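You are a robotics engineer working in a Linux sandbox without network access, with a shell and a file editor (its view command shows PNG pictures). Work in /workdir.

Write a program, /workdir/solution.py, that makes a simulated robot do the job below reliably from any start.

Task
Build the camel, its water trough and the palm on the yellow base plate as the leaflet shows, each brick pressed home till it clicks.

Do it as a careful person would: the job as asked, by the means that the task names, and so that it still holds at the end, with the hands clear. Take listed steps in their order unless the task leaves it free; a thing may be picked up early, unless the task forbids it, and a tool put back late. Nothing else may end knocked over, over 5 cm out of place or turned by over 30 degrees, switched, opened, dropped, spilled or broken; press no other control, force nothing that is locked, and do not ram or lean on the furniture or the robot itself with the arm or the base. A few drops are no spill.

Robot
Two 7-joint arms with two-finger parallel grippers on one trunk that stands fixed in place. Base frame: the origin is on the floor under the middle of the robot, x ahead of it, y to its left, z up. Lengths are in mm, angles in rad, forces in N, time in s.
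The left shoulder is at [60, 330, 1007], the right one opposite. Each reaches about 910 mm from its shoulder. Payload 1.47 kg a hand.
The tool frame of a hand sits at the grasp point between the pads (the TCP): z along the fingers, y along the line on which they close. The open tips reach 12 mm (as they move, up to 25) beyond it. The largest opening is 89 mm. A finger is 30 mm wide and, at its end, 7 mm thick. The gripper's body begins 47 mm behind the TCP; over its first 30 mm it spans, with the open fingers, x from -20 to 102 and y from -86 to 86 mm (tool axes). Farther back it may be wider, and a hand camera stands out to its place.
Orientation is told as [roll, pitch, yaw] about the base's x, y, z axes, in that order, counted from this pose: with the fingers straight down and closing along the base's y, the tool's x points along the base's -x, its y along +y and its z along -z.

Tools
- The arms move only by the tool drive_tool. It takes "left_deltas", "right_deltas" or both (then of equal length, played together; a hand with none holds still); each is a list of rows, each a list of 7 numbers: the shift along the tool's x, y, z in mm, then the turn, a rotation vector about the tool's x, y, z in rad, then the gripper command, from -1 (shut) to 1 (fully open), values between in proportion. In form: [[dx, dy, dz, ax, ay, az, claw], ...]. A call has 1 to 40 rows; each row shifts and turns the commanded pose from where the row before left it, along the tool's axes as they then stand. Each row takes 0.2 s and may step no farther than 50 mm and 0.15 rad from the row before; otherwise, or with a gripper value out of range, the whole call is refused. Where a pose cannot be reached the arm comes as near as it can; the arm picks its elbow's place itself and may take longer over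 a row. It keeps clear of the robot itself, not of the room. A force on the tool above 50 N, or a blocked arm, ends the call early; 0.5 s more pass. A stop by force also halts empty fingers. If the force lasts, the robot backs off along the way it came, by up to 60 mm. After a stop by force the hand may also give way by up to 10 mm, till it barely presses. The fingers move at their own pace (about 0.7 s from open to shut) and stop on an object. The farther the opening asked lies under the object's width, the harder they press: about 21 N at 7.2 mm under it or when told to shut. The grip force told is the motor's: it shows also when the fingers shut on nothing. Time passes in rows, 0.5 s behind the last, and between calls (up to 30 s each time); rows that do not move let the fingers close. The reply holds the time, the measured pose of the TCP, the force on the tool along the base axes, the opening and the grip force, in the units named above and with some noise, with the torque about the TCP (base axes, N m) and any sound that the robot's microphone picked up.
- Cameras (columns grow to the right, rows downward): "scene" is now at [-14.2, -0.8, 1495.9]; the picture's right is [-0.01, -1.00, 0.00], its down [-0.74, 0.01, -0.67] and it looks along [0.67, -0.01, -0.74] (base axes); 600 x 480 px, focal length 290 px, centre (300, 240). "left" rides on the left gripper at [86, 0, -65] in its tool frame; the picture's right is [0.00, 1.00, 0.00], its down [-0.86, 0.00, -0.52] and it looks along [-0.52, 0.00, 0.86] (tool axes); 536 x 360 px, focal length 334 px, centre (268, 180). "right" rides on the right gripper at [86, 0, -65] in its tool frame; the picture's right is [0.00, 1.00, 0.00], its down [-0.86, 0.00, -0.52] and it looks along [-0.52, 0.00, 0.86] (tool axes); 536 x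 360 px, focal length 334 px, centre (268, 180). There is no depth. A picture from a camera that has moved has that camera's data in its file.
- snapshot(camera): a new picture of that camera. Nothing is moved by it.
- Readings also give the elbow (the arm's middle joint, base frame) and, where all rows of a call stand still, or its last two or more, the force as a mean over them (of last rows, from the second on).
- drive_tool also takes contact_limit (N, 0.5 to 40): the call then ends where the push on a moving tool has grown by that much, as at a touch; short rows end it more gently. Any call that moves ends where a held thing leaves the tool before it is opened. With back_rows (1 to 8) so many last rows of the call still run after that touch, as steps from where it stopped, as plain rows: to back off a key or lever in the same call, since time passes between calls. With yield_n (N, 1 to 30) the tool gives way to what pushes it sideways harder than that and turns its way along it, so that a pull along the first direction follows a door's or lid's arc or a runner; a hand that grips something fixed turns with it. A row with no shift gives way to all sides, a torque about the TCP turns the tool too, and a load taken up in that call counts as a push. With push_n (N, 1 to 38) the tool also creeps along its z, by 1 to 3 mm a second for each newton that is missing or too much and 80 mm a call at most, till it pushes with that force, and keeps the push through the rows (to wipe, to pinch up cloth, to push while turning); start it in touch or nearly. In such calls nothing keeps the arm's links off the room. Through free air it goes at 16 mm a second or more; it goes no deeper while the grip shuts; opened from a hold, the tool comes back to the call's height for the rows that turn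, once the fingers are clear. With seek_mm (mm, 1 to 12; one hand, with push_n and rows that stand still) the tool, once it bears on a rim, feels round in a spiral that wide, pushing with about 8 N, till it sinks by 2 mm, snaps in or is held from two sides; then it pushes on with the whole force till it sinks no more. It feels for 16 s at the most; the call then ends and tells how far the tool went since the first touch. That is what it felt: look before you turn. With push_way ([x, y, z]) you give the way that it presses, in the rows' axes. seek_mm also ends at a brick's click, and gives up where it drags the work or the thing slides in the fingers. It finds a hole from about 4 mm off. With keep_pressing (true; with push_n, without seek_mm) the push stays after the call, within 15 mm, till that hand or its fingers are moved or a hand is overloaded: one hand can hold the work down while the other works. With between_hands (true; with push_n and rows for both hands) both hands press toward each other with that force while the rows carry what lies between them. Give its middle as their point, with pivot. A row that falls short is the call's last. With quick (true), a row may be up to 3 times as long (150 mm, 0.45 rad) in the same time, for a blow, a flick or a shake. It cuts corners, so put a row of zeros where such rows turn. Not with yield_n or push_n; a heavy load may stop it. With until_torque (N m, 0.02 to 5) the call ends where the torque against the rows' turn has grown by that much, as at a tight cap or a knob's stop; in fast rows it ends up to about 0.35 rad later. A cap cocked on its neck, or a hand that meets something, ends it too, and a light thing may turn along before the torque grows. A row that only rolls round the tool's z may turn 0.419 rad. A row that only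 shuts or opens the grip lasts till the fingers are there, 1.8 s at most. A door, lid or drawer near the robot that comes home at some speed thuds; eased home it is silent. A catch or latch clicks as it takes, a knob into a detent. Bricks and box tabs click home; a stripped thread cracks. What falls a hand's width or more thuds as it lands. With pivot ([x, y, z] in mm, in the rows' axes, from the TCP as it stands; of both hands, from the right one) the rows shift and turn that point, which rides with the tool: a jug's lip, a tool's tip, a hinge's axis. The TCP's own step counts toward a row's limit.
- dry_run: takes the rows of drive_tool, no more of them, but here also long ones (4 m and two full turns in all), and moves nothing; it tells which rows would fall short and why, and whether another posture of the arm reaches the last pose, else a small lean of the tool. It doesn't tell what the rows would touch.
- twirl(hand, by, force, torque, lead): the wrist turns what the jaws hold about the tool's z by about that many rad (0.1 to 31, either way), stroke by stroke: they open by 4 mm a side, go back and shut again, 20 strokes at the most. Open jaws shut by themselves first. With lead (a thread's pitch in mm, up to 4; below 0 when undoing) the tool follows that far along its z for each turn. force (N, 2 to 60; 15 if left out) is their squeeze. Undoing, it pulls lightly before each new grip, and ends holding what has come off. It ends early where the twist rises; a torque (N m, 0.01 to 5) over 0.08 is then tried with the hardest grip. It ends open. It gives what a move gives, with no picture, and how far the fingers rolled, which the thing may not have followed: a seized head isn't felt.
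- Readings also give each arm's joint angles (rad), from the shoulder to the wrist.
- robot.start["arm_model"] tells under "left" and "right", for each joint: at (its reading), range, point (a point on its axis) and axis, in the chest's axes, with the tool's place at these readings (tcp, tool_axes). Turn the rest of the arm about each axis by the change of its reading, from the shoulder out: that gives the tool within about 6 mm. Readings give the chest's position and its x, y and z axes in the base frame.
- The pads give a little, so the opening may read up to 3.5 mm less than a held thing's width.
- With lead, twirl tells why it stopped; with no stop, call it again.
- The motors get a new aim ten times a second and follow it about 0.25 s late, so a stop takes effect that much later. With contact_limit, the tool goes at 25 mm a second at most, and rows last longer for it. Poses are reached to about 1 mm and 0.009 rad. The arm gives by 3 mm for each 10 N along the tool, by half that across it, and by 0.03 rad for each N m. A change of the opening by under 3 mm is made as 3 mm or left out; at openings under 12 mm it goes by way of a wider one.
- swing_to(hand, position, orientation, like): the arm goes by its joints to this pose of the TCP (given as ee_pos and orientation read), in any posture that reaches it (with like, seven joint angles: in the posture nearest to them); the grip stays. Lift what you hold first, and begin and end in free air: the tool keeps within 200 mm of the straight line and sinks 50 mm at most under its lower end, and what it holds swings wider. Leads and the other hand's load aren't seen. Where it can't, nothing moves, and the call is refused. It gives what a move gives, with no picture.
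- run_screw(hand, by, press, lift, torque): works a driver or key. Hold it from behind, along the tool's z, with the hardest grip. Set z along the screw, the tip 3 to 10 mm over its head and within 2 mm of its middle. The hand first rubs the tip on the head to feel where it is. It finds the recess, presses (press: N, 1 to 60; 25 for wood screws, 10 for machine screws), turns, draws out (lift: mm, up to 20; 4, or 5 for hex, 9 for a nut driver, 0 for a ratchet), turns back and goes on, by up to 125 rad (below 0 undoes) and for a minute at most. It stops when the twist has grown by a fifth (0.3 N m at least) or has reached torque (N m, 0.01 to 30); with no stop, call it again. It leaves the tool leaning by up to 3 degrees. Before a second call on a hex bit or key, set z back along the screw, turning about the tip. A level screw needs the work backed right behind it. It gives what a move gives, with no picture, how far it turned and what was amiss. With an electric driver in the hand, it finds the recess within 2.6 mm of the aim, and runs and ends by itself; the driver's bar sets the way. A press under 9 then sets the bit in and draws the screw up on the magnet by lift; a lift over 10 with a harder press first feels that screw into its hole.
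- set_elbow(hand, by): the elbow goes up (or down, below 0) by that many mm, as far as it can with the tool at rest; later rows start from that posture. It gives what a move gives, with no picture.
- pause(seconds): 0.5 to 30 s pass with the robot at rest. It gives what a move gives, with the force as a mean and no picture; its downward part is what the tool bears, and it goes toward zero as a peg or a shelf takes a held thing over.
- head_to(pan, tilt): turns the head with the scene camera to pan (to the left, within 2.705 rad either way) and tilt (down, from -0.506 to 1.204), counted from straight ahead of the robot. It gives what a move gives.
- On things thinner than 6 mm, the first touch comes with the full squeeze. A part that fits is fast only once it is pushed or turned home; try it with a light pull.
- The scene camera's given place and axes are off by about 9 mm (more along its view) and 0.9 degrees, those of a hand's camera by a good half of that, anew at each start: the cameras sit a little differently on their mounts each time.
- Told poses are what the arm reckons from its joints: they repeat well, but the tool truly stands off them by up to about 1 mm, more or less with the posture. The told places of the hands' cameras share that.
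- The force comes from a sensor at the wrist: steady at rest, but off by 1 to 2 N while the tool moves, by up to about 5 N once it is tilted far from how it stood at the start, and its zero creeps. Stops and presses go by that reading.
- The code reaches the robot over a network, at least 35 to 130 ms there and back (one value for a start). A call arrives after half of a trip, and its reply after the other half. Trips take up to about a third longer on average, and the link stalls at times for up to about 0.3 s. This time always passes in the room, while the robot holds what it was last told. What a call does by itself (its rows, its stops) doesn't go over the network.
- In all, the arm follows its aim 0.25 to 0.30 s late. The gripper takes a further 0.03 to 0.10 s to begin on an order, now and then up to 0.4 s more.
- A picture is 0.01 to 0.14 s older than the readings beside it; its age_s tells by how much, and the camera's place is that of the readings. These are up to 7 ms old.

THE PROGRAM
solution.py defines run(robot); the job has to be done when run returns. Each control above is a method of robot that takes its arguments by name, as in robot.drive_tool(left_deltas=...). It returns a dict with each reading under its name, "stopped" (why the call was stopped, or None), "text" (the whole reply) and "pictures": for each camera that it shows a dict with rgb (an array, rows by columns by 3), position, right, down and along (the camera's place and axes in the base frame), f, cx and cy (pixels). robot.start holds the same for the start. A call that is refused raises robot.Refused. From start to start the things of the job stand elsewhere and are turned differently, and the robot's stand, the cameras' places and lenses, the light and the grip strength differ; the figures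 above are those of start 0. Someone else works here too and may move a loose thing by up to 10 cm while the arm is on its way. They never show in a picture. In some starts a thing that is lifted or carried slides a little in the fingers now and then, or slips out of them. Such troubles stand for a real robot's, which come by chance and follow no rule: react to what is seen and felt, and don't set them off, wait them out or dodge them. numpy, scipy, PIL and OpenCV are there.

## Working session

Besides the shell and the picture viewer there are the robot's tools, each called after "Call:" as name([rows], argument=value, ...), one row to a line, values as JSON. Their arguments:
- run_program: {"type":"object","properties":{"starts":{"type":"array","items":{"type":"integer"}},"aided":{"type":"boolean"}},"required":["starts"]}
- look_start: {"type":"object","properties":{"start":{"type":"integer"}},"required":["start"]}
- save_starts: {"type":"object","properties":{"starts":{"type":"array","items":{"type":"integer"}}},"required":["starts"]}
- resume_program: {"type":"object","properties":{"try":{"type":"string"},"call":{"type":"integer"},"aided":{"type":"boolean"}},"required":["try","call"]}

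Start 0 reads:
clock: 0.0
left_ee_pos: [299.6, 650.9, 994.6]
left_orientation: [0.0, 0.0, 0.0]
left_force: [0.0, 0.0, 0.0]
left_moment: [0.0, 0.0, 0.0]
left_width: 88.7
left_gripper_force: 0.0
left_joint angles: [-0.476, -0.272, -0.412, 2.218, -0.117, 1.175, 2.313]
left_elbow: [21.9, 334.0, 1302.2]
right_ee_pos: [450.3, -108.4, 1047.7]
right_orientation: [0.0, 0.0, 0.0]
right_force: [0.0, 0.0, 0.0]
right_moment: [0.0, 0.0, 0.0]
right_width: 88.7
right_gripper_force: 0.1
right_joint angles: [0.625, -0.105, -0.103, 1.925, -0.01, 1.321, -2.618]
right_elbow: [80.1, -321.8, 1304.0]
chest position: [-0.1, -0.1, 1006.8]
chest axes: [[1.0, 0.0, 0.0], [0.0, 1.0, 0.0], [0.0, 0.0, 1.0]]
head pan, tilt: [-0.009, 0.831]
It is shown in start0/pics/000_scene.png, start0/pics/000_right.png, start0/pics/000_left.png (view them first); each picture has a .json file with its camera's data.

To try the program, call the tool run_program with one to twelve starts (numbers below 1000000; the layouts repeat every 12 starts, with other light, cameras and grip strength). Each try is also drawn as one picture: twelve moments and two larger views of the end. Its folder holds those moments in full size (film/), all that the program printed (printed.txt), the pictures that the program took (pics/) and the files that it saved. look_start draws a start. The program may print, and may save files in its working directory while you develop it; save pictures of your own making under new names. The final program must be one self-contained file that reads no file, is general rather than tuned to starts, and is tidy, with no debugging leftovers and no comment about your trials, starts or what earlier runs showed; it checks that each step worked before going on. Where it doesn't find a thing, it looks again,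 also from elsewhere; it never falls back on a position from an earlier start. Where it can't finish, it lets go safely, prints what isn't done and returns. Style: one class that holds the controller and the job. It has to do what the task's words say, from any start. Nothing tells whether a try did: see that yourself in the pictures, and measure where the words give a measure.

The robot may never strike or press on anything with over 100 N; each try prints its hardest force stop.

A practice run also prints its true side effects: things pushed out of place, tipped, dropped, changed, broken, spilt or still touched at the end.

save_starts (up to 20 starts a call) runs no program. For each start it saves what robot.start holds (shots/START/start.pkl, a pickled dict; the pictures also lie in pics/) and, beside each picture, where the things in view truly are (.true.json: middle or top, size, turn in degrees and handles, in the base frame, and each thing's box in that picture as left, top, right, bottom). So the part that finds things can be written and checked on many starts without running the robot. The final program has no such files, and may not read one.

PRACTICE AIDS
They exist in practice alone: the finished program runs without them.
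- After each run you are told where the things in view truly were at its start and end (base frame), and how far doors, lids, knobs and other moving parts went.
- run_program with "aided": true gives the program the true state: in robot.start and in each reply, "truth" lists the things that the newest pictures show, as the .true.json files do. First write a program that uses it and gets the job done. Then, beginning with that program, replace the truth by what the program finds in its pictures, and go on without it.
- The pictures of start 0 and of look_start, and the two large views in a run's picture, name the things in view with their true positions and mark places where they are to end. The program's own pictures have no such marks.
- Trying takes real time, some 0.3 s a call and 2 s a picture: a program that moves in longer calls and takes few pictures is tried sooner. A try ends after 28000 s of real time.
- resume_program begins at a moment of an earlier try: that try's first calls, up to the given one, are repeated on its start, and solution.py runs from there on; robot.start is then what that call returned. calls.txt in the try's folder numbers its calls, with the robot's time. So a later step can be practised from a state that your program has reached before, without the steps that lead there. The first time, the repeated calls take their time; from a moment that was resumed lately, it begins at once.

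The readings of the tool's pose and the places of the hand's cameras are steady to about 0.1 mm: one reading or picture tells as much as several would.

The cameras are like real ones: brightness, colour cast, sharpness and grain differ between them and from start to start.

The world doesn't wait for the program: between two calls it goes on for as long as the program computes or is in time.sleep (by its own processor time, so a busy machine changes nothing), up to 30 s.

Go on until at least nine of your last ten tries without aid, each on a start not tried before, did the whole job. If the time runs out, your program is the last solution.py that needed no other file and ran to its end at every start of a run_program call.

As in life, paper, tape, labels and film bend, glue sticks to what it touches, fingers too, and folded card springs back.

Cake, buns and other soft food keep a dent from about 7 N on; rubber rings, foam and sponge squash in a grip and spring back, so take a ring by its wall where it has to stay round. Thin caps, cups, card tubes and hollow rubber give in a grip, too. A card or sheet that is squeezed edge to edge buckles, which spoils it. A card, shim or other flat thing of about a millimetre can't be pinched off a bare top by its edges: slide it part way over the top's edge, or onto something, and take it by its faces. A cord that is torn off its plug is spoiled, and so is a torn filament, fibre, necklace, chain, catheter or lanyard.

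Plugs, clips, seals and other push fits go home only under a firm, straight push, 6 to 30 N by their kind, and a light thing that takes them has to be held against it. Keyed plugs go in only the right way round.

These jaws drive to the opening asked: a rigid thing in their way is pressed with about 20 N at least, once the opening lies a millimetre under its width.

```bash
cd /workdir; ls -laR . | head -50; cat start0/pics/*.json; nproc; free -g; python3 -c "import cv2, scipy, numpy, sys; print(cv2.__version__, scipy.__version__, numpy.__version__, sys.version)"
```

```text
.:
total 16
drwxr-xr-x  4 agent agent 4096 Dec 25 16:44 .
drwxr-xr-x 22 root  root  4096 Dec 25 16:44 ..
drwxr-xr-x  2 agent agent 4096 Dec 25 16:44 pics
drwxr-xr-x  3 agent agent 4096 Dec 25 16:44 start0

./pics:
total 8
drwxr-xr-x 2 agent agent 4096 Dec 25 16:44 .
drwxr-xr-x 4 agent agent 4096 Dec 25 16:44 ..

./start0:
total 12
drwxr-xr-x 3 agent agent 4096 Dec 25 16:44 .
drwxr-xr-x 4 agent agent 4096 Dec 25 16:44 ..
drwxr-xr-x 2 agent agent 4096 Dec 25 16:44 pics

./start0/pics:
total 992
drwxr-xr-x 2 agent agent   4096 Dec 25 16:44 .
drwxr-xr-x 3 agent agent   4096 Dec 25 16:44 ..
-rw-r--r-- 1 agent agent    194 Jan  1  1970 000_left.json
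-rw-r--r-- 1 agent agent 205332 Jan  1  1970 000_left.png
-rw-r--r-- 1 agent agent    195 Jan  1  1970 000_right.json
-rw-r--r-- 1 agent agent 317660 Jan  1  1970 000_right.png
-rw-r--r-- 1 agent agent    190 Jan  1  1970 000_scene.json
-rw-r--r-- 1 agent agent 463374 Jan  1  1970 000_scene.png
{"position": [213.1, 650.2, 1059.1], "right": [0.0003, 1.0, 0.0001], "down": [0.8564, -0.0002, 0.5164], "along": [0.5164, -0.0001, -0.8564], "f": 333.9, "cx": 268.0, "cy": 180.0, "age_s": 0.122}{"position": [364.3, -109.8, 1113.0], "right": [-0.0003, 1.0, 0.0008], "down": [0.8562, -0.0002, 0.5167], "along": [0.5167, 0.0009, -0.8562], "f": 333.9, "cx": 268.0, "cy": 180.0, "age_s": 0.128}{"position": [-14.2, -0.8, 1495.9], "right": [-0.009, -1.0, 0.0], "down": [-0.7387, 0.0066, -0.674], "along": [0.674, -0.0061, -0.7387], "f": 290.1, "cx": 300.0, "cy": 240.0, "age_s": 0.127}2
               total        used        free      shared  buff/cache   available
Mem:               3           0           3           0           0           3
Swap:              0           0           0
4.12.0 1.16.1 2.3.5 3.13.15 (main, Aug  5 2026, 12:25:43) [GCC 15.3.0]
```

View /workdir/start0/pics/000_scene.png

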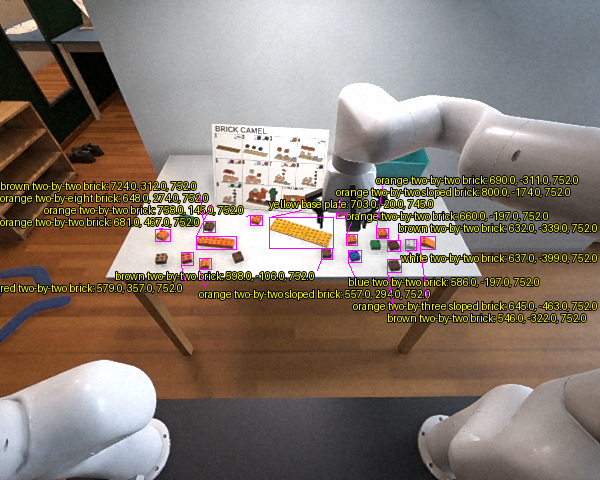

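View /workdir/start0/pics/000_right.png

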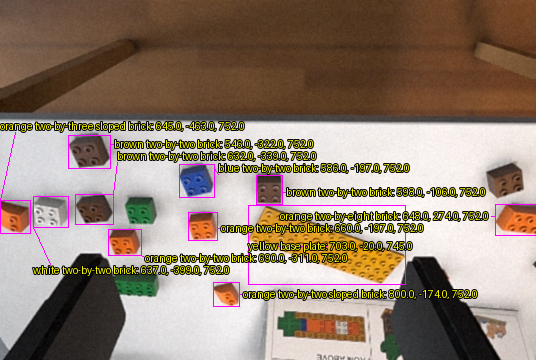

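View /workdir/start0/pics/000_left.png

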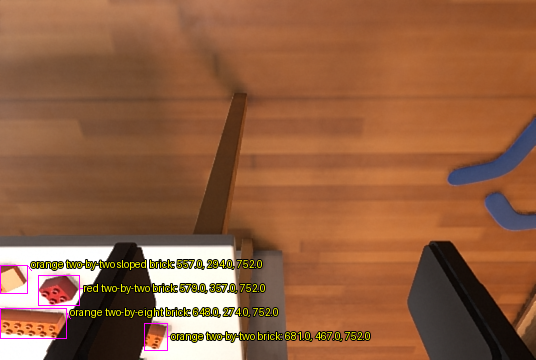

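Call:
save_starts(starts=[0,1,2,3,4,5,6,7,8,9,10,11])

```text
shots/0: start.pkl, pics/000_scene.true.json, pics/000_right.true.json, pics/000_left.true.json
shots/1: start.pkl, pics/000_scene.true.json, pics/000_right.true.json, pics/000_left.true.json
shots/2: start.pkl, pics/000_scene.true.json, pics/000_right.true.json, pics/000_left.true.json
shots/3: start.pkl, pics/000_scene.true.json, pics/000_right.true.json, pics/000_left.true.json
shots/4: start.pkl, pics/000_scene.true.json, pics/000_right.true.json, pics/000_left.true.json
shots/5: start.pkl, pics/000_scene.true.json, pics/000_right.true.json, pics/000_left.true.json
shots/6: start.pkl, pics/000_scene.true.json, pics/000_right.true.json, pics/000_left.true.json
shots/7: start.pkl, pics/000_scene.true.json, pics/000_right.true.json, pics/000_left.true.json
shots/8: start.pkl, pics/000_scene.true.json, pics/000_right.true.json, pics/000_left.true.json
shots/9: start.pkl, pics/000_scene.true.json, pics/000_right.true.json, pics/000_left.true.json
shots/10: start.pkl, pics/000_scene.true.json, pics/000_right.true.json, pics/000_left.true.json
shots/11: start.pkl, pics/000_scene.true.json, pics/000_right.true.json, pics/000_left.true.json
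```

```bash
cd /workdir; ls -R shots/0; cat shots/0/pics/000_scene.true.json; python3 -c "
import pickle
d=pickle.load(open('shots/0/start.pkl','rb'))
for k,v in d.items():
    if k=='pictures':
        for c,p in v.items(): print(c,{kk:(vv if kk!='rgb' else (vv.shape,vv.dtype)) for kk,vv in p.items()})
    else: print(k,':',v)
"
```

```text
shots/0:
pics
start.pkl

shots/0/pics:
000_left.json
000_left.png
000_left.true.json
000_right.json
000_right.png
000_right.true.json
000_scene.json
000_scene.png
000_scene.true.json
{"time_s": 0.0, "things": [{"name": "yellow base plate", "centre": [703.0, -20.0, 745.0], "size": [224.0, 64.0, 11.0], "yaw": -113.0, "tilt": 0, "foot_top_z": [740.0, 751.0], "box": [269, 217, 333, 248]}, {"name": "brown two-by-two brick", "centre": [598.0, -106.0, 752.0], "size": [32.0, 32.0, 23.0], "yaw": 91.0, "tilt": 0, "foot_top_z": [740.0, 763.0], "box": [321, 248, 332, 259]}, {"name": "brown two-by-two brick", "centre": [632.0, -339.0, 752.0], "size": [32.0, 32.0, 23.0], "yaw": -82.0, "tilt": 0, "foot_top_z": [740.0, 763.0], "box": [387, 240, 400, 251]}, {"name": "blue two-by-two brick", "centre": [586.0, -197.0, 752.0], "size": [32.0, 32.0, 23.0], "yaw": -76.0, "tilt": 0, "foot_top_z": [740.0, 763.0], "box": [348, 250, 361, 262]}, {"name": "orange two-by-two brick", "centre": [758.0, 145.0, 752.0], "size": [32.0, 32.0, 23.0], "yaw": -107.0, "tilt": 0, "foot_top_z": [740.0, 763.0], "box": [250, 215, 262, 225]}, {"name": "orange two-by-two brick", "centre": [660.0, -197.0, 752.0], "size": [32.0, 32.0, 23.0], "yaw": 97.0, "tilt": 0, "foot_top_z": [740.0, 763.0], "box": [346, 234, 357, 245]}, {"name": "orange two-by-eight brick", "centre": [648.0, 274.0, 752.0], "size": [128.0, 32.0, 23.0], "yaw": -97.0, "tilt": 0, "foot_top_z": [740.0, 763.0], "box":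 [196, 236, 236, 249]}, {"name": "orange two-by-two sloped brick", "centre": [800.0, -174.0, 752.0], "size": [32.0, 32.0, 23.0], "yaw": -70.0, "tilt": 0, "foot_top_z": [740.0, 763.0], "box": [336, 213, 346, 218]}, {"name": "red two-by-two brick", "centre": [579.0, 357.0, 752.0], "size": [32.0, 32.0, 23.0], "yaw": 107.0, "tilt": 0, "foot_top_z": [740.0, 763.0], "box": [181, 252, 193, 265]}, {"name": "orange two-by-two sloped brick", "centre": [557.0, 294.0, 752.0], "size": [32.0, 32.0, 23.0], "yaw": 94.0, "tilt": 0, "foot_top_z": [740.0, 763.0], "box": [199, 258, 211, 269]}, {"name": "orange two-by-two brick", "centre": [690.0, -311.0, 752.0], "size": [32.0, 32.0, 23.0], "yaw": -87.0, "tilt": 0, "foot_top_z": [740.0, 763.0], "box": [376, 228, 388, 238]}, {"name": "white two-by-two brick", "centre": [637.0, -399.0, 752.0], "size": [32.0, 32.0, 23.0], "yaw": -102.0, "tilt": 0, "foot_top_z": [740.0, 763.0], "box": [405, 239, 416, 250]}, {"name": "orange two-by-two brick", "centre": [681.0, 467.0, 752.0], "size": [32.0, 32.0, 23.0], "yaw": -113.0, "tilt": 0, "foot_top_z": [740.0, 763.0], "box": [155, 229, 170, 241]}, {"name": "orange two-by-three sloped brick", "centre": [645.0, -463.0, 752.0], "size": [48.0, 32.0, 23.0], "yaw": -108.0, "tilt": 0, "foot_top_z": [740.0, 763.0], "box": [420, 236, 435, 249]}, {"name": "brown two-by-two brick", "centre": [724.0, 312.0, 752.0], "size": [32.0, 32.0, 23.0], "yaw": 78.0, "tilt": 0, "foot_top_z": [740.0, 763.0], "box": [203, 221, 215, 232]}, {"name": "brown two-by-two brick", "centre": [546.0, -322.0, 752.0], "size": [32.0, 32.0, 23.0], "yaw": -83.0, "tilt": 0, "foot_top_z": [740.0, 763.0], "box": [387, 259, 401, 272]}]}stopped : None
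text : clock: 0.0
left_ee_pos: [299.6, 650.9, 994.6]
left_orientation: [0.0, 0.0, 0.0]
left_force: [0.0, 0.0, 0.0]
left_moment: [0.0, 0.0, 0.0]
left_width: 88.7
left_gripper_force: 0.0
left_joint angles: [-0.476, -0.272, -0.412, 2.218, -0.117, 1.175, 2.313]
left_elbow: [21.9, 334.0, 1302.2]
right_ee_pos: [450.3, -108.4, 1047.7]
right_orientation: [0.0, 0.0, 0.0]
right_force: [0.0, 0.0, 0.0]
right_moment: [0.0, 0.0, 0.0]
right_width: 88.7
right_gripper_force: 0.1
right_joint angles: [0.625, -0.105, -0.103, 1.925, -0.01, 1.321, -2.618]
right_elbow: [80.1, -321.8, 1304.0]
chest position: [-0.1, -0.1, 1006.8]
chest axes: [[1.0, 0.0, 0.0], [0.0, 1.0, 0.0], [0.0, 0.0, 1.0]]
head pan, tilt: [-0.009, 0.831]
clock : 0.0
left_ee_pos : [299.6, 650.9, 994.6]
left_orientation : [0.0, 0.0, 0.0]
left_force : [0.0, 0.0, 0.0]
left_moment : [0.0, 0.0, 0.0]
left_width : 88.7
left_gripper_force : 0.0
left_joint angles : [-0.476, -0.272, -0.412, 2.218, -0.117, 1.175, 2.313]
left_elbow : [21.9, 334.0, 1302.2]
right_ee_pos : [450.3, -108.4, 1047.7]
right_orientation : [0.0, 0.0, 0.0]
right_force : [0.0, 0.0, 0.0]
right_moment : [0.0, 0.0, 0.0]
right_width : 88.7
right_gripper_force : 0.1
right_joint angles : [0.625, -0.105, -0.103, 1.925, -0.01, 1.321, -2.618]
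right_elbow : [80.1, -321.8, 1304.0]
chest position : [-0.1, -0.1, 1006.8]
chest axes : [[1.0, 0.0, 0.0], [0.0, 1.0, 0.0], [0.0, 0.0, 1.0]]
head pan, tilt : [-0.009, 0.831]
scene {'position': array([-1.4200e+01, -8.0000e-01,  1.4959e+03]), 'right': array([-0.009, -1.   ,  0.   ]), 'down': array([-0.7387,  0.0066, -0.674 ]), 'along': array([ 0.674 , -0.0061, -0.7387]), 'f': 290.1, 'cx': 300.0, 'cy': 240.0, 'age_s': 0.127, 'rgb': ((480, 600, 3), dtype('uint8'))}
right {'position': array([ 364.3, -109.8, 1113. ]), 'right': array([-3.e-04,  1.e+00,  8.e-04]), 'down': array([ 8.562e-01, -2.000e-04,  5.167e-01]), 'along': array([ 0.5167,  0.0009, -0.8562]), 'f': 333.9, 'cx': 268.0, 'cy': 180.0, 'age_s': 0.128, 'rgb': ((360, 536, 3), dtype('uint8'))}
left {'position': array([ 213.1,  650.2, 1059.1]), 'right': array([3.e-04, 1.e+00, 1.e-04]), 'down': array([ 8.564e-01, -2.000e-04,  5.164e-01]), 'along': array([ 5.164e-01, -1.000e-04, -8.564e-01]), 'f': 333.9, 'cx': 268.0, 'cy': 180.0, 'age_s': 0.122, 'rgb': ((360, 536, 3), dtype('uint8'))}
arm_model : {'left': {'at': [-0.477, -0.27192, -0.41155, 2.21901, -0.11641, 1.1753, 2.31169], 'range': [[-3.05433, 3.05433], [-2.02458, 2.05949], [-3.05433, 3.05433], [-0.05236, 3.15905], [-3.05433, 3.05433], [-1.65806, 3.10669], [-3.05433, 3.05433]], 'point': [[60.0, 330.0, 0.0], [60.0, 330.0, 0.0], [-9.9, 293.9, 282.2], [21.6, 333.8, 295.2], [248.3, 595.0, 234.2], [248.3, 595.0, 234.2], [299.6, 651.0, 137.2]], 'axis': [[0.0, 0.0, -1.0], [-0.4591, 0.8884, 0.0], [0.2386, 0.1233, -0.9633], [-0.7631, 0.6372, -0.1074], [-0.6228, -0.6809, 0.3854], [-0.738, 0.6749, -0.0003], [0.0, 0.0003, 1.0]], 'slides': [False, False, False, False, False, False, False], 'tcp': [299.6, 651.0, -12.6], 'tool_axes': [[-1.0, -0.0001, 0.0], [-0.0001, 1.0, -0.0003], [0.0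, -0.0003, -1.0]]}, 'right': {'at': [0.625, -0.10559, -0.10315, 1.9251, -0.01082, 1.32034, -2.61712], 'range': [[-3.05433, 3.05433], [-2.02458, 2.05949], [-3.05433, 3.05433], [-0.05236, 3.15905], [-3.05433, 3.05433], [-1.65806, 3.10669], [-3.05433, 3.05433]], 'point': [[60.0, -330.0, 0.0], [60.0, -330.0, 0.0], [35.0, -348.1, 291.4], [80.2, -322.1, 296.9], [384.4, -146.8, 287.4], [384.4, -146.8, 287.4], [450.3, -108.7, 190.5]], 'axis': [[0.0, 0.0, 1.0], [-0.5851, 0.811, 0.0], [-0.0854, -0.0616, 0.9944], [-0.4989, 0.8666, 0.0109], [0.8385, 0.4858, -0.2468], [-0.5012, 0.8653, 0.0003], [0.0008, 0.0008, -1.0]], 'slides': [False, False, False, False, False, False, False], 'tcp': [450.4, -108.5, 40.7], 'tool_axes': [[-1.0, -0.0006, -0.0008], [-0.0006, 1.0, 0.0008], [0.0008, 0.0008, -1.0]]}}
```

```bash
cd /workdir; mkdir -p tmp; python3 -c "
import pickle, cv2, numpy as np
ims=[]
for s in range(12):
    d=pickle.load(open(f'shots/{s}/start.pkl','rb'))
    im=d['pictures']['scene']['rgb']
    ims.append(im[90:330,70:530])
    print(s,d['left_ee_pos'],d['right_ee_pos'],d['left_orientation'],d['right_orientation'],d['head pan, tilt'],d['pictures']['scene']['f'],d['pictures']['left']['f'],d['pictures']['right']['f'], d['chest position'], d['pictures']['scene']['position'])
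rows=[np.hstack(ims[i:i+3]) for i in range(0,12,3)]
cv2.imwrite('tmp/all.png',np.vstack(rows)[:,:,::-1])
d=pickle.load(open(f'shots/0/start.pkl','rb'))
im=d['pictures']['scene']['rgb']
cv2.imwrite('tmp/z.png',cv2.resize(im[110:290,140:450],None,fx=5,fy=5,interpolation=cv2.INTER_CUBIC)[:,:,::-1])
"
python3 -c "
import json
for s in range(12):
    seen={}
    for c in ['scene','left','right']:
        for t in json.load(open(f'/workdir/shots/{s}/pics/000_{c}.true.json'))['things']:
            seen[(t['name'],tuple(t['centre']))]=t
    print('---',s,len(seen))
    for k,t in sorted(seen.items()): print('  ',t['name'],t['centre'],t['size'],t['yaw'],t['tilt'],t['foot_top_z'], {kk:v for kk,v in t.items() if kk not in ('name','centre','size','yaw','tilt','foot_top_z','box')})
"
```

```text
0 [299.6, 650.9, 994.6] [450.3, -108.4, 1047.7] [0.0, 0.0, 0.0] [0.0, 0.0, 0.0] [-0.009, 0.831] 290.1 333.9 333.9 [-0.1, -0.1, 1006.8] [-1.4200e+01 -8.0000e-01  1.4959e+03]
1 [394.4, 242.7, 1084.0] [458.3, -63.4, 980.4] [0.0, 0.0, 0.0] [0.0, 0.0, 0.0] [0.038, 0.85] 282.5 333.9 333.9 [0.0, -0.1, 1007.0] [ -15.4    3.3 1494.3]
2 [399.4, 232.8, 1077.1] [453.7, -90.5, 987.4] [-0.002, -0.002, 0.002] [0.0, 0.0, 0.0] [-0.037, 0.745] 308.2 333.9 333.9 [0.2, -0.1, 1006.9] [  -9.6   -3.3 1503.6]
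3 [567.0, 309.3, 1013.7] [439.9, -144.1, 1049.6] [0.0, -0.002, 0.0] [0.0, 0.0, -0.002] [0.021, 0.927] 274.7 333.9 333.9 [-0.0, 0.2, 1007.0] [ -20.3    1.8 1487.9]
4 [373.1, 273.7, 1078.7] [458.9, -59.7, 1016.8] [0.0, 0.0, 0.0] [0.0, 0.0, 0.0] [0.0, 0.859] 228.0 333.9 333.9 [-0.2, 0.1, 1007.0] [-1.5900e+01 -1.0000e-01  1.4935e+03]
5 [460.9, 418.2, 1068.1] [460.7, -43.8, 995.4] [0.002, 0.0, -0.002] [0.0, 0.0, 0.0] [-0.059, 0.689] 282.5 333.9 333.9 [-0.1, -0.1, 1007.1] [  -6.9   -5.7 1508.8]
6 [402.4, 228.9, 1051.6] [534.9, -98.5, 979.3] [0.0, -0.002, 0.0] [0.0, 0.0, 0.0] [-0.052, 0.674] 284.6 333.9 333.9 [0.0, 0.0, 1007.0] [  -6.2   -5.  1510.4]
7 [375.7, 270.2, 1083.6] [457.5, -70.2, 991.9] [0.0, 0.0, -0.001] [0.0, 0.0, 0.0] [0.049, 0.853] 244.9 333.9 333.9 [0.0, -0.0, 1006.9] [ -15.7    4.1 1493.9]
8 [385.1, 256.4, 1083.6] [488.6, -618.5, 990.1] [0.0, 0.0, 0.0] [0.0, -0.002, 0.0] [0.028, 0.651] 292.5 333.9 333.9 [0.1, 0.1, 1007.1] [  -5.1    2.8 1512.6]
9 [412.7, 210.4, 1078.0] [451.4, -102.7, 980.4] [0.002, 0.002, 0.0] [0.0, 0.0, 0.0] [-0.005, 0.843] 242.7 333.9 333.9 [0.3, 0.0, 1007.0] [-1.5000e+01 -6.0000e-01  1.4949e+03]
10 [427.9, 296.4, 1007.0] [440.4, -142.6, 1022.5] [0.0, 0.0, 0.003] [0.0, 0.0, 0.0] [0.063, 0.836] 234.6 333.9 333.9 [0.2, 0.1, 1007.0] [ -14.7    5.5 1495.5]
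11 [477.6, 323.4, 1030.0] [449.4, -111.4, 1056.3] [0.001, 0.0, 0.0] [0.002, 0.002, 0.0] [-0.019, 0.744] 292.7 333.9 333.9 [0.1, -0.0, 1006.9] [  -9.5   -1.8 1503.8]
--- 0 16
   blue two-by-two brick [586.0, -197.0, 752.0] [32.0, 32.0, 23.0] -76.0 0 [740.0, 763.0] {}
   brown two-by-two brick [546.0, -322.0, 752.0] [32.0, 32.0, 23.0] -83.0 0 [740.0, 763.0] {}
   brown two-by-two brick [598.0, -106.0, 752.0] [32.0, 32.0, 23.0] 91.0 0 [740.0, 763.0] {}
   brown two-by-two brick [632.0, -339.0, 752.0] [32.0, 32.0, 23.0] -82.0 0 [740.0, 763.0] {}
   brown two-by-two brick [724.0, 312.0, 752.0] [32.0, 32.0, 23.0] 78.0 0 [740.0, 763.0] {}
   orange two-by-eight brick [648.0, 274.0, 752.0] [128.0, 32.0, 23.0] -97.0 0 [740.0, 763.0] {}
   orange two-by-three sloped brick [645.0, -463.0, 752.0] [48.0, 32.0, 23.0] -108.0 0 [740.0, 763.0] {}
   orange two-by-two brick [660.0, -197.0, 752.0] [32.0, 32.0, 23.0] 97.0 0 [740.0, 763.0] {}
   orange two-by-two brick [681.0, 467.0, 752.0] [32.0, 32.0, 23.0] -113.0 0 [740.0, 763.0] {}
   orange two-by-two brick [690.0, -311.0, 752.0] [32.0, 32.0, 23.0] -87.0 0 [740.0, 763.0] {}
   orange two-by-two brick [758.0, 145.0, 752.0] [32.0, 32.0, 23.0] -107.0 0 [740.0, 763.0] {}
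   orange two-by-two sloped brick [557.0, 294.0, 752.0] [32.0, 32.0, 23.0] 94.0 0 [740.0, 763.0] {}
   orange two-by-two sloped brick [800.0, -174.0, 752.0] [32.0, 32.0, 23.0] -70.0 0 [740.0, 763.0] {}
   red two-by-two brick [579.0, 357.0, 752.0] [32.0, 32.0, 23.0] 107.0 0 [740.0, 763.0] {}
   white two-by-two brick [637.0, -399.0, 752.0] [32.0, 32.0, 23.0] -102.0 0 [740.0, 763.0] {}
   yellow base plate [703.0, -20.0, 745.0] [224.0, 64.0, 11.0] -113.0 0 [740.0, 751.0] {}
--- 1 16
   blue two-by-two brick [599.0, -214.0, 752.0] [32.0, 32.0, 23.0] -72.0 0 [740.0, 763.0] {}
   brown two-by-two brick [545.0, -361.0, 752.0] [32.0, 32.0, 23.0] -89.0 0 [740.0, 763.0] {}
   brown two-by-two brick [617.0, -134.0, 752.0] [32.0, 32.0, 23.0] 58.0 0 [740.0, 763.0] {}
   brown two-by-two brick [777.0, 302.0, 752.0] [32.0, 32.0, 23.0] 89.0 0 [740.0, 763.0] {}
   brown two-by-two brick [782.0, -197.0, 752.0] [32.0, 32.0, 23.0] -60.0 0 [740.0, 763.0] {}
   orange two-by-eight brick [639.0, 312.0, 752.0] [128.0, 32.0, 23.0] -93.0 0 [740.0, 763.0] {}
   orange two-by-three sloped brick [666.0, -460.0, 752.0] [48.0, 32.0, 23.0] -77.0 0 [740.0, 763.0] {}
   orange two-by-two brick [639.0, 463.0, 752.0] [32.0, 32.0, 23.0] -71.0 0 [740.0, 763.0] {}
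   orange two-by-two brick [643.0, -277.0, 752.0] [32.0, 32.0, 23.0] -96.0 0 [740.0, 763.0] {}
   orange two-by-two brick [727.0, 248.0, 752.0] [32.0, 32.0, 23.0] -92.0 0 [740.0, 763.0] {}
   orange two-by-two brick [804.0, -287.0, 752.0] [32.0, 32.0, 23.0] 79.0 0 [740.0, 763.0] {}
   orange two-by-two sloped brick [573.0, 232.0, 752.0] [32.0, 32.0, 23.0] 103.0 0 [740.0, 763.0] {}
   orange two-by-two sloped brick [700.0, -156.0, 752.0] [32.0, 32.0, 23.0] -95.0 0 [740.0, 763.0] {}
   red two-by-two brick [545.0, 345.0, 752.0] [32.0, 32.0, 23.0] 99.0 0 [740.0, 763.0] {}
   white two-by-two brick [639.0, -346.0, 752.0] [32.0, 32.0, 23.0] -58.0 0 [740.0, 763.0] {}
   yellow base plate [729.0, 21.0, 745.0] [224.0, 64.0, 11.0] -96.0 0 [740.0, 751.0] {}
--- 2 16
   blue two-by-two brick [570.0, -95.0, 752.0] [32.0, 32.0, 23.0] -126.0 0 [740.0, 763.0] {}
   brown two-by-two brick [588.0, -365.0, 752.0] [32.0, 32.0, 23.0] -104.0 0 [740.0, 763.0] {}
   brown two-by-two brick [651.0, -199.0, 752.0] [32.0, 32.0, 23.0] 73.0 0 [740.0, 763.0] {}
   brown two-by-two brick [666.0, 289.0, 752.0] [32.0, 32.0, 23.0] 86.0 0 [740.0, 763.0] {}
   brown two-by-two brick [716.0, -377.0, 752.0] [32.0, 32.0, 23.0] -67.0 0 [740.0, 763.0] {}
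   orange two-by-eight brick [773.0, 227.0, 752.0] [128.0, 32.0, 23.0] -88.0 0 [740.0, 763.0] {}
   orange two-by-three sloped brick [572.0, -452.0, 752.0] [48.0, 32.0, 23.0] -104.0 0 [740.0, 763.0] {}
   orange two-by-two brick [551.0, -208.0, 752.0] [32.0, 32.0, 23.0] -70.0 0 [740.0, 763.0] {}
   orange two-by-two brick [643.0, 360.0, 752.0] [32.0, 32.0, 23.0] -105.0 0 [740.0, 763.0] {}
   orange two-by-two brick [718.0, 232.0, 752.0] [32.0, 32.0, 23.0] -76.0 0 [740.0, 763.0] {}
   orange two-by-two brick [736.0, -288.0, 752.0] [32.0, 32.0, 23.0] 82.0 0 [740.0, 763.0] {}
   orange two-by-two sloped brick [658.0, 229.0, 752.0] [32.0, 32.0, 23.0] 95.0 0 [740.0, 763.0] {}
   orange two-by-two sloped brick [732.0, -217.0, 752.0] [32.0, 32.0, 23.0] -73.0 0 [740.0, 763.0] {}
   red two-by-two brick [590.0, 353.0, 752.0] [32.0, 32.0, 23.0] 94.0 0 [740.0, 763.0] {}
   white two-by-two brick [667.0, -307.0, 752.0] [32.0, 32.0, 23.0] -90.0 0 [740.0, 763.0] {}
   yellow base plate [717.0, -10.0, 745.0] [224.0, 64.0, 11.0] -122.0 0 [740.0, 751.0] {}
--- 3 16
   blue two-by-two brick [551.0, -176.0, 752.0] [32.0, 32.0, 23.0] -88.0 0 [740.0, 763.0] {}
   brown two-by-two brick [555.0, -350.0, 752.0] [32.0, 32.0, 23.0] -73.0 0 [740.0, 763.0] {}
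   brown two-by-two brick [639.0, -329.0, 752.0] [32.0, 32.0, 23.0] -82.0 0 [740.0, 763.0] {}
   brown two-by-two brick [655.0, -213.0, 752.0] [32.0, 32.0, 23.0] 96.0 0 [740.0, 763.0] {}
   brown two-by-two brick [673.0, 266.0, 752.0] [32.0, 32.0, 23.0] 54.0 0 [740.0, 763.0] {}
   orange two-by-eight brick [777.0, 316.0, 752.0] [128.0, 32.0, 23.0] -79.0 0 [740.0, 763.0] {}
   orange two-by-three sloped brick [587.0, -410.0, 752.0] [48.0, 32.0, 23.0] -97.0 0 [740.0, 763.0] {}
   orange two-by-two brick [635.0, -273.0, 752.0] [32.0, 32.0, 23.0] -76.0 0 [740.0, 763.0] {}
   orange two-by-two brick [647.0, 363.0, 752.0] [32.0, 32.0, 23.0] -93.0 0 [740.0, 763.0] {}
   orange two-by-two brick [722.0, -275.0, 752.0] [32.0, 32.0, 23.0] 83.0 0 [740.0, 763.0] {}
   orange two-by-two brick [764.0, 157.0, 752.0] [32.0, 32.0, 23.0] -65.0 0 [740.0, 763.0] {}
   orange two-by-two sloped brick [566.0, 285.0, 752.0] [32.0, 32.0, 23.0] 101.0 0 [740.0, 763.0] {}
   orange two-by-two sloped brick [781.0, -230.0, 752.0] [32.0, 32.0, 23.0] -124.0 0 [740.0, 763.0] {}
   red two-by-two brick [701.0, 413.0, 752.0] [32.0, 32.0, 23.0] 125.0 0 [740.0, 763.0] {}
   white two-by-two brick [646.0, -414.0, 752.0] [32.0, 32.0, 23.0] -119.0 0 [740.0, 763.0] {}
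   yellow base plate [678.0, -28.0, 745.0] [224.0, 64.0, 11.0] -100.0 0 [740.0, 751.0] {}
--- 4 16
   blue two-by-two brick [642.0, -190.0, 752.0] [32.0, 32.0, 23.0] -107.0 0 [740.0, 763.0] {}
   brown two-by-two brick [584.0, -336.0, 752.0] [32.0, 32.0, 23.0] -76.0 0 [740.0, 763.0] {}
   brown two-by-two brick [584.0, -99.0, 752.0] [32.0, 32.0, 23.0] 63.0 0 [740.0, 763.0] {}
   brown two-by-two brick [636.0, -316.0, 752.0] [32.0, 32.0, 23.0] -92.0 0 [740.0, 763.0] {}
   brown two-by-two brick [784.0, 256.0, 752.0] [32.0, 32.0, 23.0] 119.0 0 [740.0, 763.0] {}
   orange two-by-eight brick [640.0, 232.0, 752.0] [128.0, 32.0, 23.0] -93.0 0 [740.0, 763.0] {}
   orange two-by-three sloped brick [544.0, -413.0, 752.0] [48.0, 32.0, 23.0] -88.0 0 [740.0, 763.0] {}
   orange two-by-two brick [657.0, 387.0, 752.0] [32.0, 32.0, 23.0] -103.0 0 [740.0, 763.0] {}
   orange two-by-two brick [677.0, -256.0, 752.0] [32.0, 32.0, 23.0] -91.0 0 [740.0, 763.0] {}
   orange two-by-two brick [708.0, 238.0, 752.0] [32.0, 32.0, 23.0] -103.0 0 [740.0, 763.0] {}
   orange two-by-two brick [791.0, -266.0, 752.0] [32.0, 32.0, 23.0] 63.0 0 [740.0, 763.0] {}
   orange two-by-two sloped brick [589.0, 265.0, 752.0] [32.0, 32.0, 23.0] 95.0 0 [740.0, 763.0] {}
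   orange two-by-two sloped brick [835.0, -85.0, 752.0] [32.0, 32.0, 23.0] -116.0 0 [740.0, 763.0] {}
   red two-by-two brick [588.0, 337.0, 752.0] [32.0, 32.0, 23.0] 90.0 0 [740.0, 763.0] {}
   white two-by-two brick [609.0, -401.0, 752.0] [32.0, 32.0, 23.0] -74.0 0 [740.0, 763.0] {}
   yellow base plate [717.0, -37.0, 745.0] [224.0, 64.0, 11.0] -102.0 0 [740.0, 751.0] {}
--- 5 16
   blue two-by-two brick [577.0, -125.0, 752.0] [32.0, 32.0, 23.0] -93.0 0 [740.0, 763.0] {}
   brown two-by-two brick [641.0, -334.0, 752.0] [32.0, 32.0, 23.0] -71.0 0 [740.0, 763.0] {}
   brown two-by-two brick [641.0, -211.0, 752.0] [32.0, 32.0, 23.0] -69.0 0 [740.0, 763.0] {}
   brown two-by-two brick [717.0, -146.0, 752.0] [32.0, 32.0, 23.0] 80.0 0 [740.0, 763.0] {}
   brown two-by-two brick [783.0, 222.0, 752.0] [32.0, 32.0, 23.0] 71.0 0 [740.0, 763.0] {}
   orange two-by-eight brick [653.0, 233.0, 752.0] [128.0, 32.0, 23.0] -96.0 0 [740.0, 763.0] {}
   orange two-by-three sloped brick [584.0, -399.0, 752.0] [48.0, 32.0, 23.0] -69.0 0 [740.0, 763.0] {}
   orange two-by-two brick [647.0, 444.0, 752.0] [32.0, 32.0, 23.0] -101.0 0 [740.0, 763.0] {}
   orange two-by-two brick [651.0, -279.0, 752.0] [32.0, 32.0, 23.0] -101.0 0 [740.0, 763.0] {}
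   orange two-by-two brick [719.0, 259.0, 752.0] [32.0, 32.0, 23.0] -79.0 0 [740.0, 763.0] {}
   orange two-by-two brick [742.0, -272.0, 752.0] [32.0, 32.0, 23.0] 97.0 0 [740.0, 763.0] {}
   orange two-by-two sloped brick [596.0, 271.0, 752.0] [32.0, 32.0, 23.0] 77.0 0 [740.0, 763.0] {}
   orange two-by-two sloped brick [697.0, -216.0, 752.0] [32.0, 32.0, 23.0] -83.0 0 [740.0, 763.0] {}
   red two-by-two brick [601.0, 340.0, 752.0] [32.0, 32.0, 23.0] 83.0 0 [740.0, 763.0] {}
   white two-by-two brick [702.0, -436.0, 752.0] [32.0, 32.0, 23.0] -107.0 0 [740.0, 763.0] {}
   yellow base plate [684.0, 22.0, 745.0] [224.0, 64.0, 11.0] -55.0 0 [740.0, 751.0] {}
--- 6 16
   blue two-by-two brick [639.0, -216.0, 752.0] [32.0, 32.0, 23.0] -97.0 0 [740.0, 763.0] {}
   brown two-by-two brick [579.0, -316.0, 752.0] [32.0, 32.0, 23.0] -84.0 0 [740.0, 763.0] {}
   brown two-by-two brick [643.0, -336.0, 752.0] [32.0, 32.0, 23.0] -90.0 0 [740.0, 763.0] {}
   brown two-by-two brick [710.0, 296.0, 752.0] [32.0, 32.0, 23.0] 103.0 0 [740.0, 763.0] {}
   brown two-by-two brick [766.0, -192.0, 752.0] [32.0, 32.0, 23.0] 99.0 0 [740.0, 763.0] {}
   orange two-by-eight brick [643.0, 226.0, 752.0] [128.0, 32.0, 23.0] -82.0 0 [740.0, 763.0] {}
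   orange two-by-three sloped brick [554.0, -406.0, 752.0] [48.0, 32.0, 23.0] -95.0 0 [740.0, 763.0] {}
   orange two-by-two brick [564.0, -211.0, 752.0] [32.0, 32.0, 23.0] -77.0 0 [740.0, 763.0] {}
   orange two-by-two brick [643.0, 442.0, 752.0] [32.0, 32.0, 23.0] -78.0 0 [740.0, 763.0] {}
   orange two-by-two brick [701.0, -258.0, 752.0] [32.0, 32.0, 23.0] 128.0 0 [740.0, 763.0] {}
   orange two-by-two brick [764.0, 198.0, 752.0] [32.0, 32.0, 23.0] -92.0 0 [740.0, 763.0] {}
   orange two-by-two sloped brick [622.0, -154.0, 752.0] [32.0, 32.0, 23.0] -53.0 0 [740.0, 763.0] {}
   orange two-by-two sloped brick [635.0, 340.0, 752.0] [32.0, 32.0, 23.0] 74.0 0 [740.0, 763.0] {}
   red two-by-two brick [697.0, 383.0, 752.0] [32.0, 32.0, 23.0] 88.0 0 [740.0, 763.0] {}
   white two-by-two brick [639.0, -397.0, 752.0] [32.0, 32.0, 23.0] -78.0 0 [740.0, 763.0] {}
   yellow base plate [682.0, 25.0, 745.0] [224.0, 64.0, 11.0] -121.0 0 [740.0, 751.0] {}
--- 7 16
   blue two-by-two brick [601.0, -92.0, 752.0] [32.0, 32.0, 23.0] -99.0 0 [740.0, 763.0] {}
   brown two-by-two brick [589.0, -147.0, 752.0] [32.0, 32.0, 23.0] 102.0 0 [740.0, 763.0] {}
   brown two-by-two brick [629.0, -331.0, 752.0] [32.0, 32.0, 23.0] -51.0 0 [740.0, 763.0] {}
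   brown two-by-two brick [764.0, -337.0, 752.0] [32.0, 32.0, 23.0] -86.0 0 [740.0, 763.0] {}
   brown two-by-two brick [772.0, 279.0, 752.0] [32.0, 32.0, 23.0] 111.0 0 [740.0, 763.0] {}
   orange two-by-eight brick [641.0, 308.0, 752.0] [128.0, 32.0, 23.0] -86.0 0 [740.0, 763.0] {}
   orange two-by-three sloped brick [567.0, -394.0, 752.0] [48.0, 32.0, 23.0] -95.0 0 [740.0, 763.0] {}
   orange two-by-two brick [642.0, -244.0, 752.0] [32.0, 32.0, 23.0] -64.0 0 [740.0, 763.0] {}
   orange two-by-two brick [690.0, 441.0, 752.0] [32.0, 32.0, 23.0] -100.0 0 [740.0, 763.0] {}
   orange two-by-two brick [694.0, 190.0, 752.0] [32.0, 32.0, 23.0] -65.0 0 [740.0, 763.0] {}
   orange two-by-two brick [712.0, -141.0, 752.0] [32.0, 32.0, 23.0] 101.0 0 [740.0, 763.0] {}
   orange two-by-two sloped brick [564.0, 245.0, 752.0] [32.0, 32.0, 23.0] 56.0 0 [740.0, 763.0] {}
   orange two-by-two sloped brick [649.0, -181.0, 752.0] [32.0, 32.0, 23.0] -100.0 0 [740.0, 763.0] {}
   red two-by-two brick [558.0, 328.0, 752.0] [32.0, 32.0, 23.0] 89.0 0 [740.0, 763.0] {}
   white two-by-two brick [630.0, -418.0, 752.0] [32.0, 32.0, 23.0] -96.0 0 [740.0, 763.0] {}
   yellow base plate [712.0, 13.0, 745.0] [224.0, 64.0, 11.0] -88.0 0 [740.0, 751.0] {}
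--- 8 16
   blue two-by-two brick [561.0, -202.0, 752.0] [32.0, 32.0, 23.0] -71.0 0 [740.0, 763.0] {}
   brown two-by-two brick [559.0, -128.0, 752.0] [32.0, 32.0, 23.0] 68.0 0 [740.0, 763.0] {}
   brown two-by-two brick [597.0, -342.0, 752.0] [32.0, 32.0, 23.0] -76.0 0 [740.0, 763.0] {}
   brown two-by-two brick [705.0, -320.0, 752.0] [32.0, 32.0, 23.0] -117.0 0 [740.0, 763.0] {}
   brown two-by-two brick [738.0, 250.0, 752.0] [32.0, 32.0, 23.0] 57.0 0 [740.0, 763.0] {}
   orange two-by-eight brick [638.0, 255.0, 752.0] [128.0, 32.0, 23.0] -92.0 0 [740.0, 763.0] {}
   orange two-by-three sloped brick [549.0, -441.0, 752.0] [48.0, 32.0, 23.0] -83.0 0 [740.0, 763.0] {}
   orange two-by-two brick [654.0, -221.0, 752.0] [32.0, 32.0, 23.0] -113.0 0 [740.0, 763.0] {}
   orange two-by-two brick [665.0, 452.0, 752.0] [32.0, 32.0, 23.0] -78.0 0 [740.0, 763.0] {}
   orange two-by-two brick [764.0, -200.0, 752.0] [32.0, 32.0, 23.0] 95.0 0 [740.0, 763.0] {}
   orange two-by-two brick [783.0, 135.0, 752.0] [32.0, 32.0, 23.0] -72.0 0 [740.0, 763.0] {}
   orange two-by-two sloped brick [570.0, 217.0, 752.0] [32.0, 32.0, 23.0] 83.0 0 [740.0, 763.0] {}
   orange two-by-two sloped brick [830.0, -192.0, 752.0] [32.0, 32.0, 23.0] -92.0 0 [740.0, 763.0] {}
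   red two-by-two brick [569.0, 336.0, 752.0] [32.0, 32.0, 23.0] 64.0 0 [740.0, 763.0] {}
   white two-by-two brick [615.0, -394.0, 752.0] [32.0, 32.0, 23.0] -92.0 0 [740.0, 763.0] {}
   yellow base plate [689.0, 1.0, 745.0] [224.0, 64.0, 11.0] -97.0 0 [740.0, 751.0] {}
--- 9 16
   blue two-by-two brick [571.0, -99.0, 752.0] [32.0, 32.0, 23.0] -96.0 0 [740.0, 763.0] {}
   brown two-by-two brick [645.0, 195.0, 752.0] [32.0, 32.0, 23.0] 120.0 0 [740.0, 763.0] {}
   brown two-by-two brick [652.0, -318.0, 752.0] [32.0, 32.0, 23.0] -98.0 0 [740.0, 763.0] {}
   brown two-by-two brick [714.0, -357.0, 752.0] [32.0, 32.0, 23.0] -93.0 0 [740.0, 763.0] {}
   brown two-by-two brick [774.0, -199.0, 752.0] [32.0, 32.0, 23.0] 93.0 0 [740.0, 763.0] {}
   orange two-by-eight brick [653.0, 307.0, 752.0] [128.0, 32.0, 23.0] -91.0 0 [740.0, 763.0] {}
   orange two-by-three sloped brick [701.0, -424.0, 752.0] [48.0, 32.0, 23.0] -73.0 0 [740.0, 763.0] {}
   orange two-by-two brick [603.0, -187.0, 752.0] [32.0, 32.0, 23.0] -125.0 0 [740.0, 763.0] {}
   orange two-by-two brick [670.0, 414.0, 752.0] [32.0, 32.0, 23.0] -104.0 0 [740.0, 763.0] {}
   orange two-by-two brick [710.0, -261.0, 752.0] [32.0, 32.0, 23.0] 103.0 0 [740.0, 763.0] {}
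   orange two-by-two brick [730.0, 147.0, 752.0] [32.0, 32.0, 23.0] -66.0 0 [740.0, 763.0] {}
   orange two-by-two sloped brick [551.0, 282.0, 752.0] [32.0, 32.0, 23.0] 81.0 0 [740.0, 763.0] {}
   orange two-by-two sloped brick [808.0, -110.0, 752.0] [32.0, 32.0, 23.0] -108.0 0 [740.0, 763.0] {}
   red two-by-two brick [575.0, 336.0, 752.0] [32.0, 32.0, 23.0] 95.0 0 [740.0, 763.0] {}
   white two-by-two brick [638.0, -374.0, 752.0] [32.0, 32.0, 23.0] -92.0 0 [740.0, 763.0] {}
   yellow base plate [688.0, -26.0, 745.0] [224.0, 64.0, 11.0] -111.0 0 [740.0, 751.0] {}
--- 10 16
   blue two-by-two brick [624.0, -219.0, 752.0] [32.0, 32.0, 23.0] -89.0 0 [740.0, 763.0] {}
   brown two-by-two brick [557.0, -139.0, 752.0] [32.0, 32.0, 23.0] 68.0 0 [740.0, 763.0] {}
   brown two-by-two brick [576.0, -337.0, 752.0] [32.0, 32.0, 23.0] -99.0 0 [740.0, 763.0] {}
   brown two-by-two brick [683.0, -346.0, 752.0] [32.0, 32.0, 23.0] -83.0 0 [740.0, 763.0] {}
   brown two-by-two brick [830.0, 300.0, 752.0] [32.0, 32.0, 23.0] 62.0 0 [740.0, 763.0] {}
   orange two-by-eight brick [642.0, 298.0, 752.0] [128.0, 32.0, 23.0] -91.0 0 [740.0, 763.0] {}
   orange two-by-three sloped brick [706.0, -406.0, 752.0] [48.0, 32.0, 23.0] -103.0 0 [740.0, 763.0] {}
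   orange two-by-two brick [643.0, -270.0, 752.0] [32.0, 32.0, 23.0] -89.0 0 [740.0, 763.0] {}
   orange two-by-two brick [710.0, -266.0, 752.0] [32.0, 32.0, 23.0] 98.0 0 [740.0, 763.0] {}
   orange two-by-two brick [751.0, 125.0, 752.0] [32.0, 32.0, 23.0] -123.0 0 [740.0, 763.0] {}
   orange two-by-two brick [782.0, 358.0, 752.0] [32.0, 32.0, 23.0] -75.0 0 [740.0, 763.0] {}
   orange two-by-two sloped brick [563.0, 230.0, 752.0] [32.0, 32.0, 23.0] 59.0 0 [740.0, 763.0] {}
   orange two-by-two sloped brick [746.0, -116.0, 752.0] [32.0, 32.0, 23.0] -89.0 0 [740.0, 763.0] {}
   red two-by-two brick [550.0, 332.0, 752.0] [32.0, 32.0, 23.0] 102.0 0 [740.0, 763.0] {}
   white two-by-two brick [594.0, -395.0, 752.0] [32.0, 32.0, 23.0] -102.0 0 [740.0, 763.0] {}
   yellow base plate [665.0, -3.0, 745.0] [224.0, 64.0, 11.0] -91.0 0 [740.0, 751.0] {}
--- 11 16
   blue two-by-two brick [562.0, -101.0, 752.0] [32.0, 32.0, 23.0] -65.0 0 [740.0, 763.0] {}
   brown two-by-two brick [554.0, -329.0, 752.0] [32.0, 32.0, 23.0] -81.0 0 [740.0, 763.0] {}
   brown two-by-two brick [656.0, -188.0, 752.0] [32.0, 32.0, 23.0] 127.0 0 [740.0, 763.0] {}
   brown two-by-two brick [667.0, -338.0, 752.0] [32.0, 32.0, 23.0] -70.0 0 [740.0, 763.0] {}
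   brown two-by-two brick [789.0, 241.0, 752.0] [32.0, 32.0, 23.0] 72.0 0 [740.0, 763.0] {}
   orange two-by-eight brick [638.0, 314.0, 752.0] [128.0, 32.0, 23.0] -89.0 0 [740.0, 763.0] {}
   orange two-by-three sloped brick [552.0, -392.0, 752.0] [48.0, 32.0, 23.0] -91.0 0 [740.0, 763.0] {}
   orange two-by-two brick [705.0, 172.0, 752.0] [32.0, 32.0, 23.0] -83.0 0 [740.0, 763.0] {}
   orange two-by-two brick [710.0, 431.0, 752.0] [32.0, 32.0, 23.0] -90.0 0 [740.0, 763.0] {}
   orange two-by-two brick [756.0, -264.0, 752.0] [32.0, 32.0, 23.0] -115.0 0 [740.0, 763.0] {}
   orange two-by-two brick [819.0, -276.0, 752.0] [32.0, 32.0, 23.0] 119.0 0 [740.0, 763.0] {}
   orange two-by-two sloped brick [610.0, 184.0, 752.0] [32.0, 32.0, 23.0] 121.0 0 [740.0, 763.0] {}
   orange two-by-two sloped brick [772.0, -137.0, 752.0] [32.0, 32.0, 23.0] -95.0 0 [740.0, 763.0] {}
   red two-by-two brick [545.0, 345.0, 752.0] [32.0, 32.0, 23.0] 100.0 0 [740.0, 763.0] {}
   white two-by-two brick [689.0, -280.0, 752.0] [32.0, 32.0, 23.0] -52.0 0 [740.0, 763.0] {}
   yellow base plate [701.0, 30.0, 745.0] [224.0, 64.0, 11.0] -53.0 0 [740.0, 751.0] {}
```

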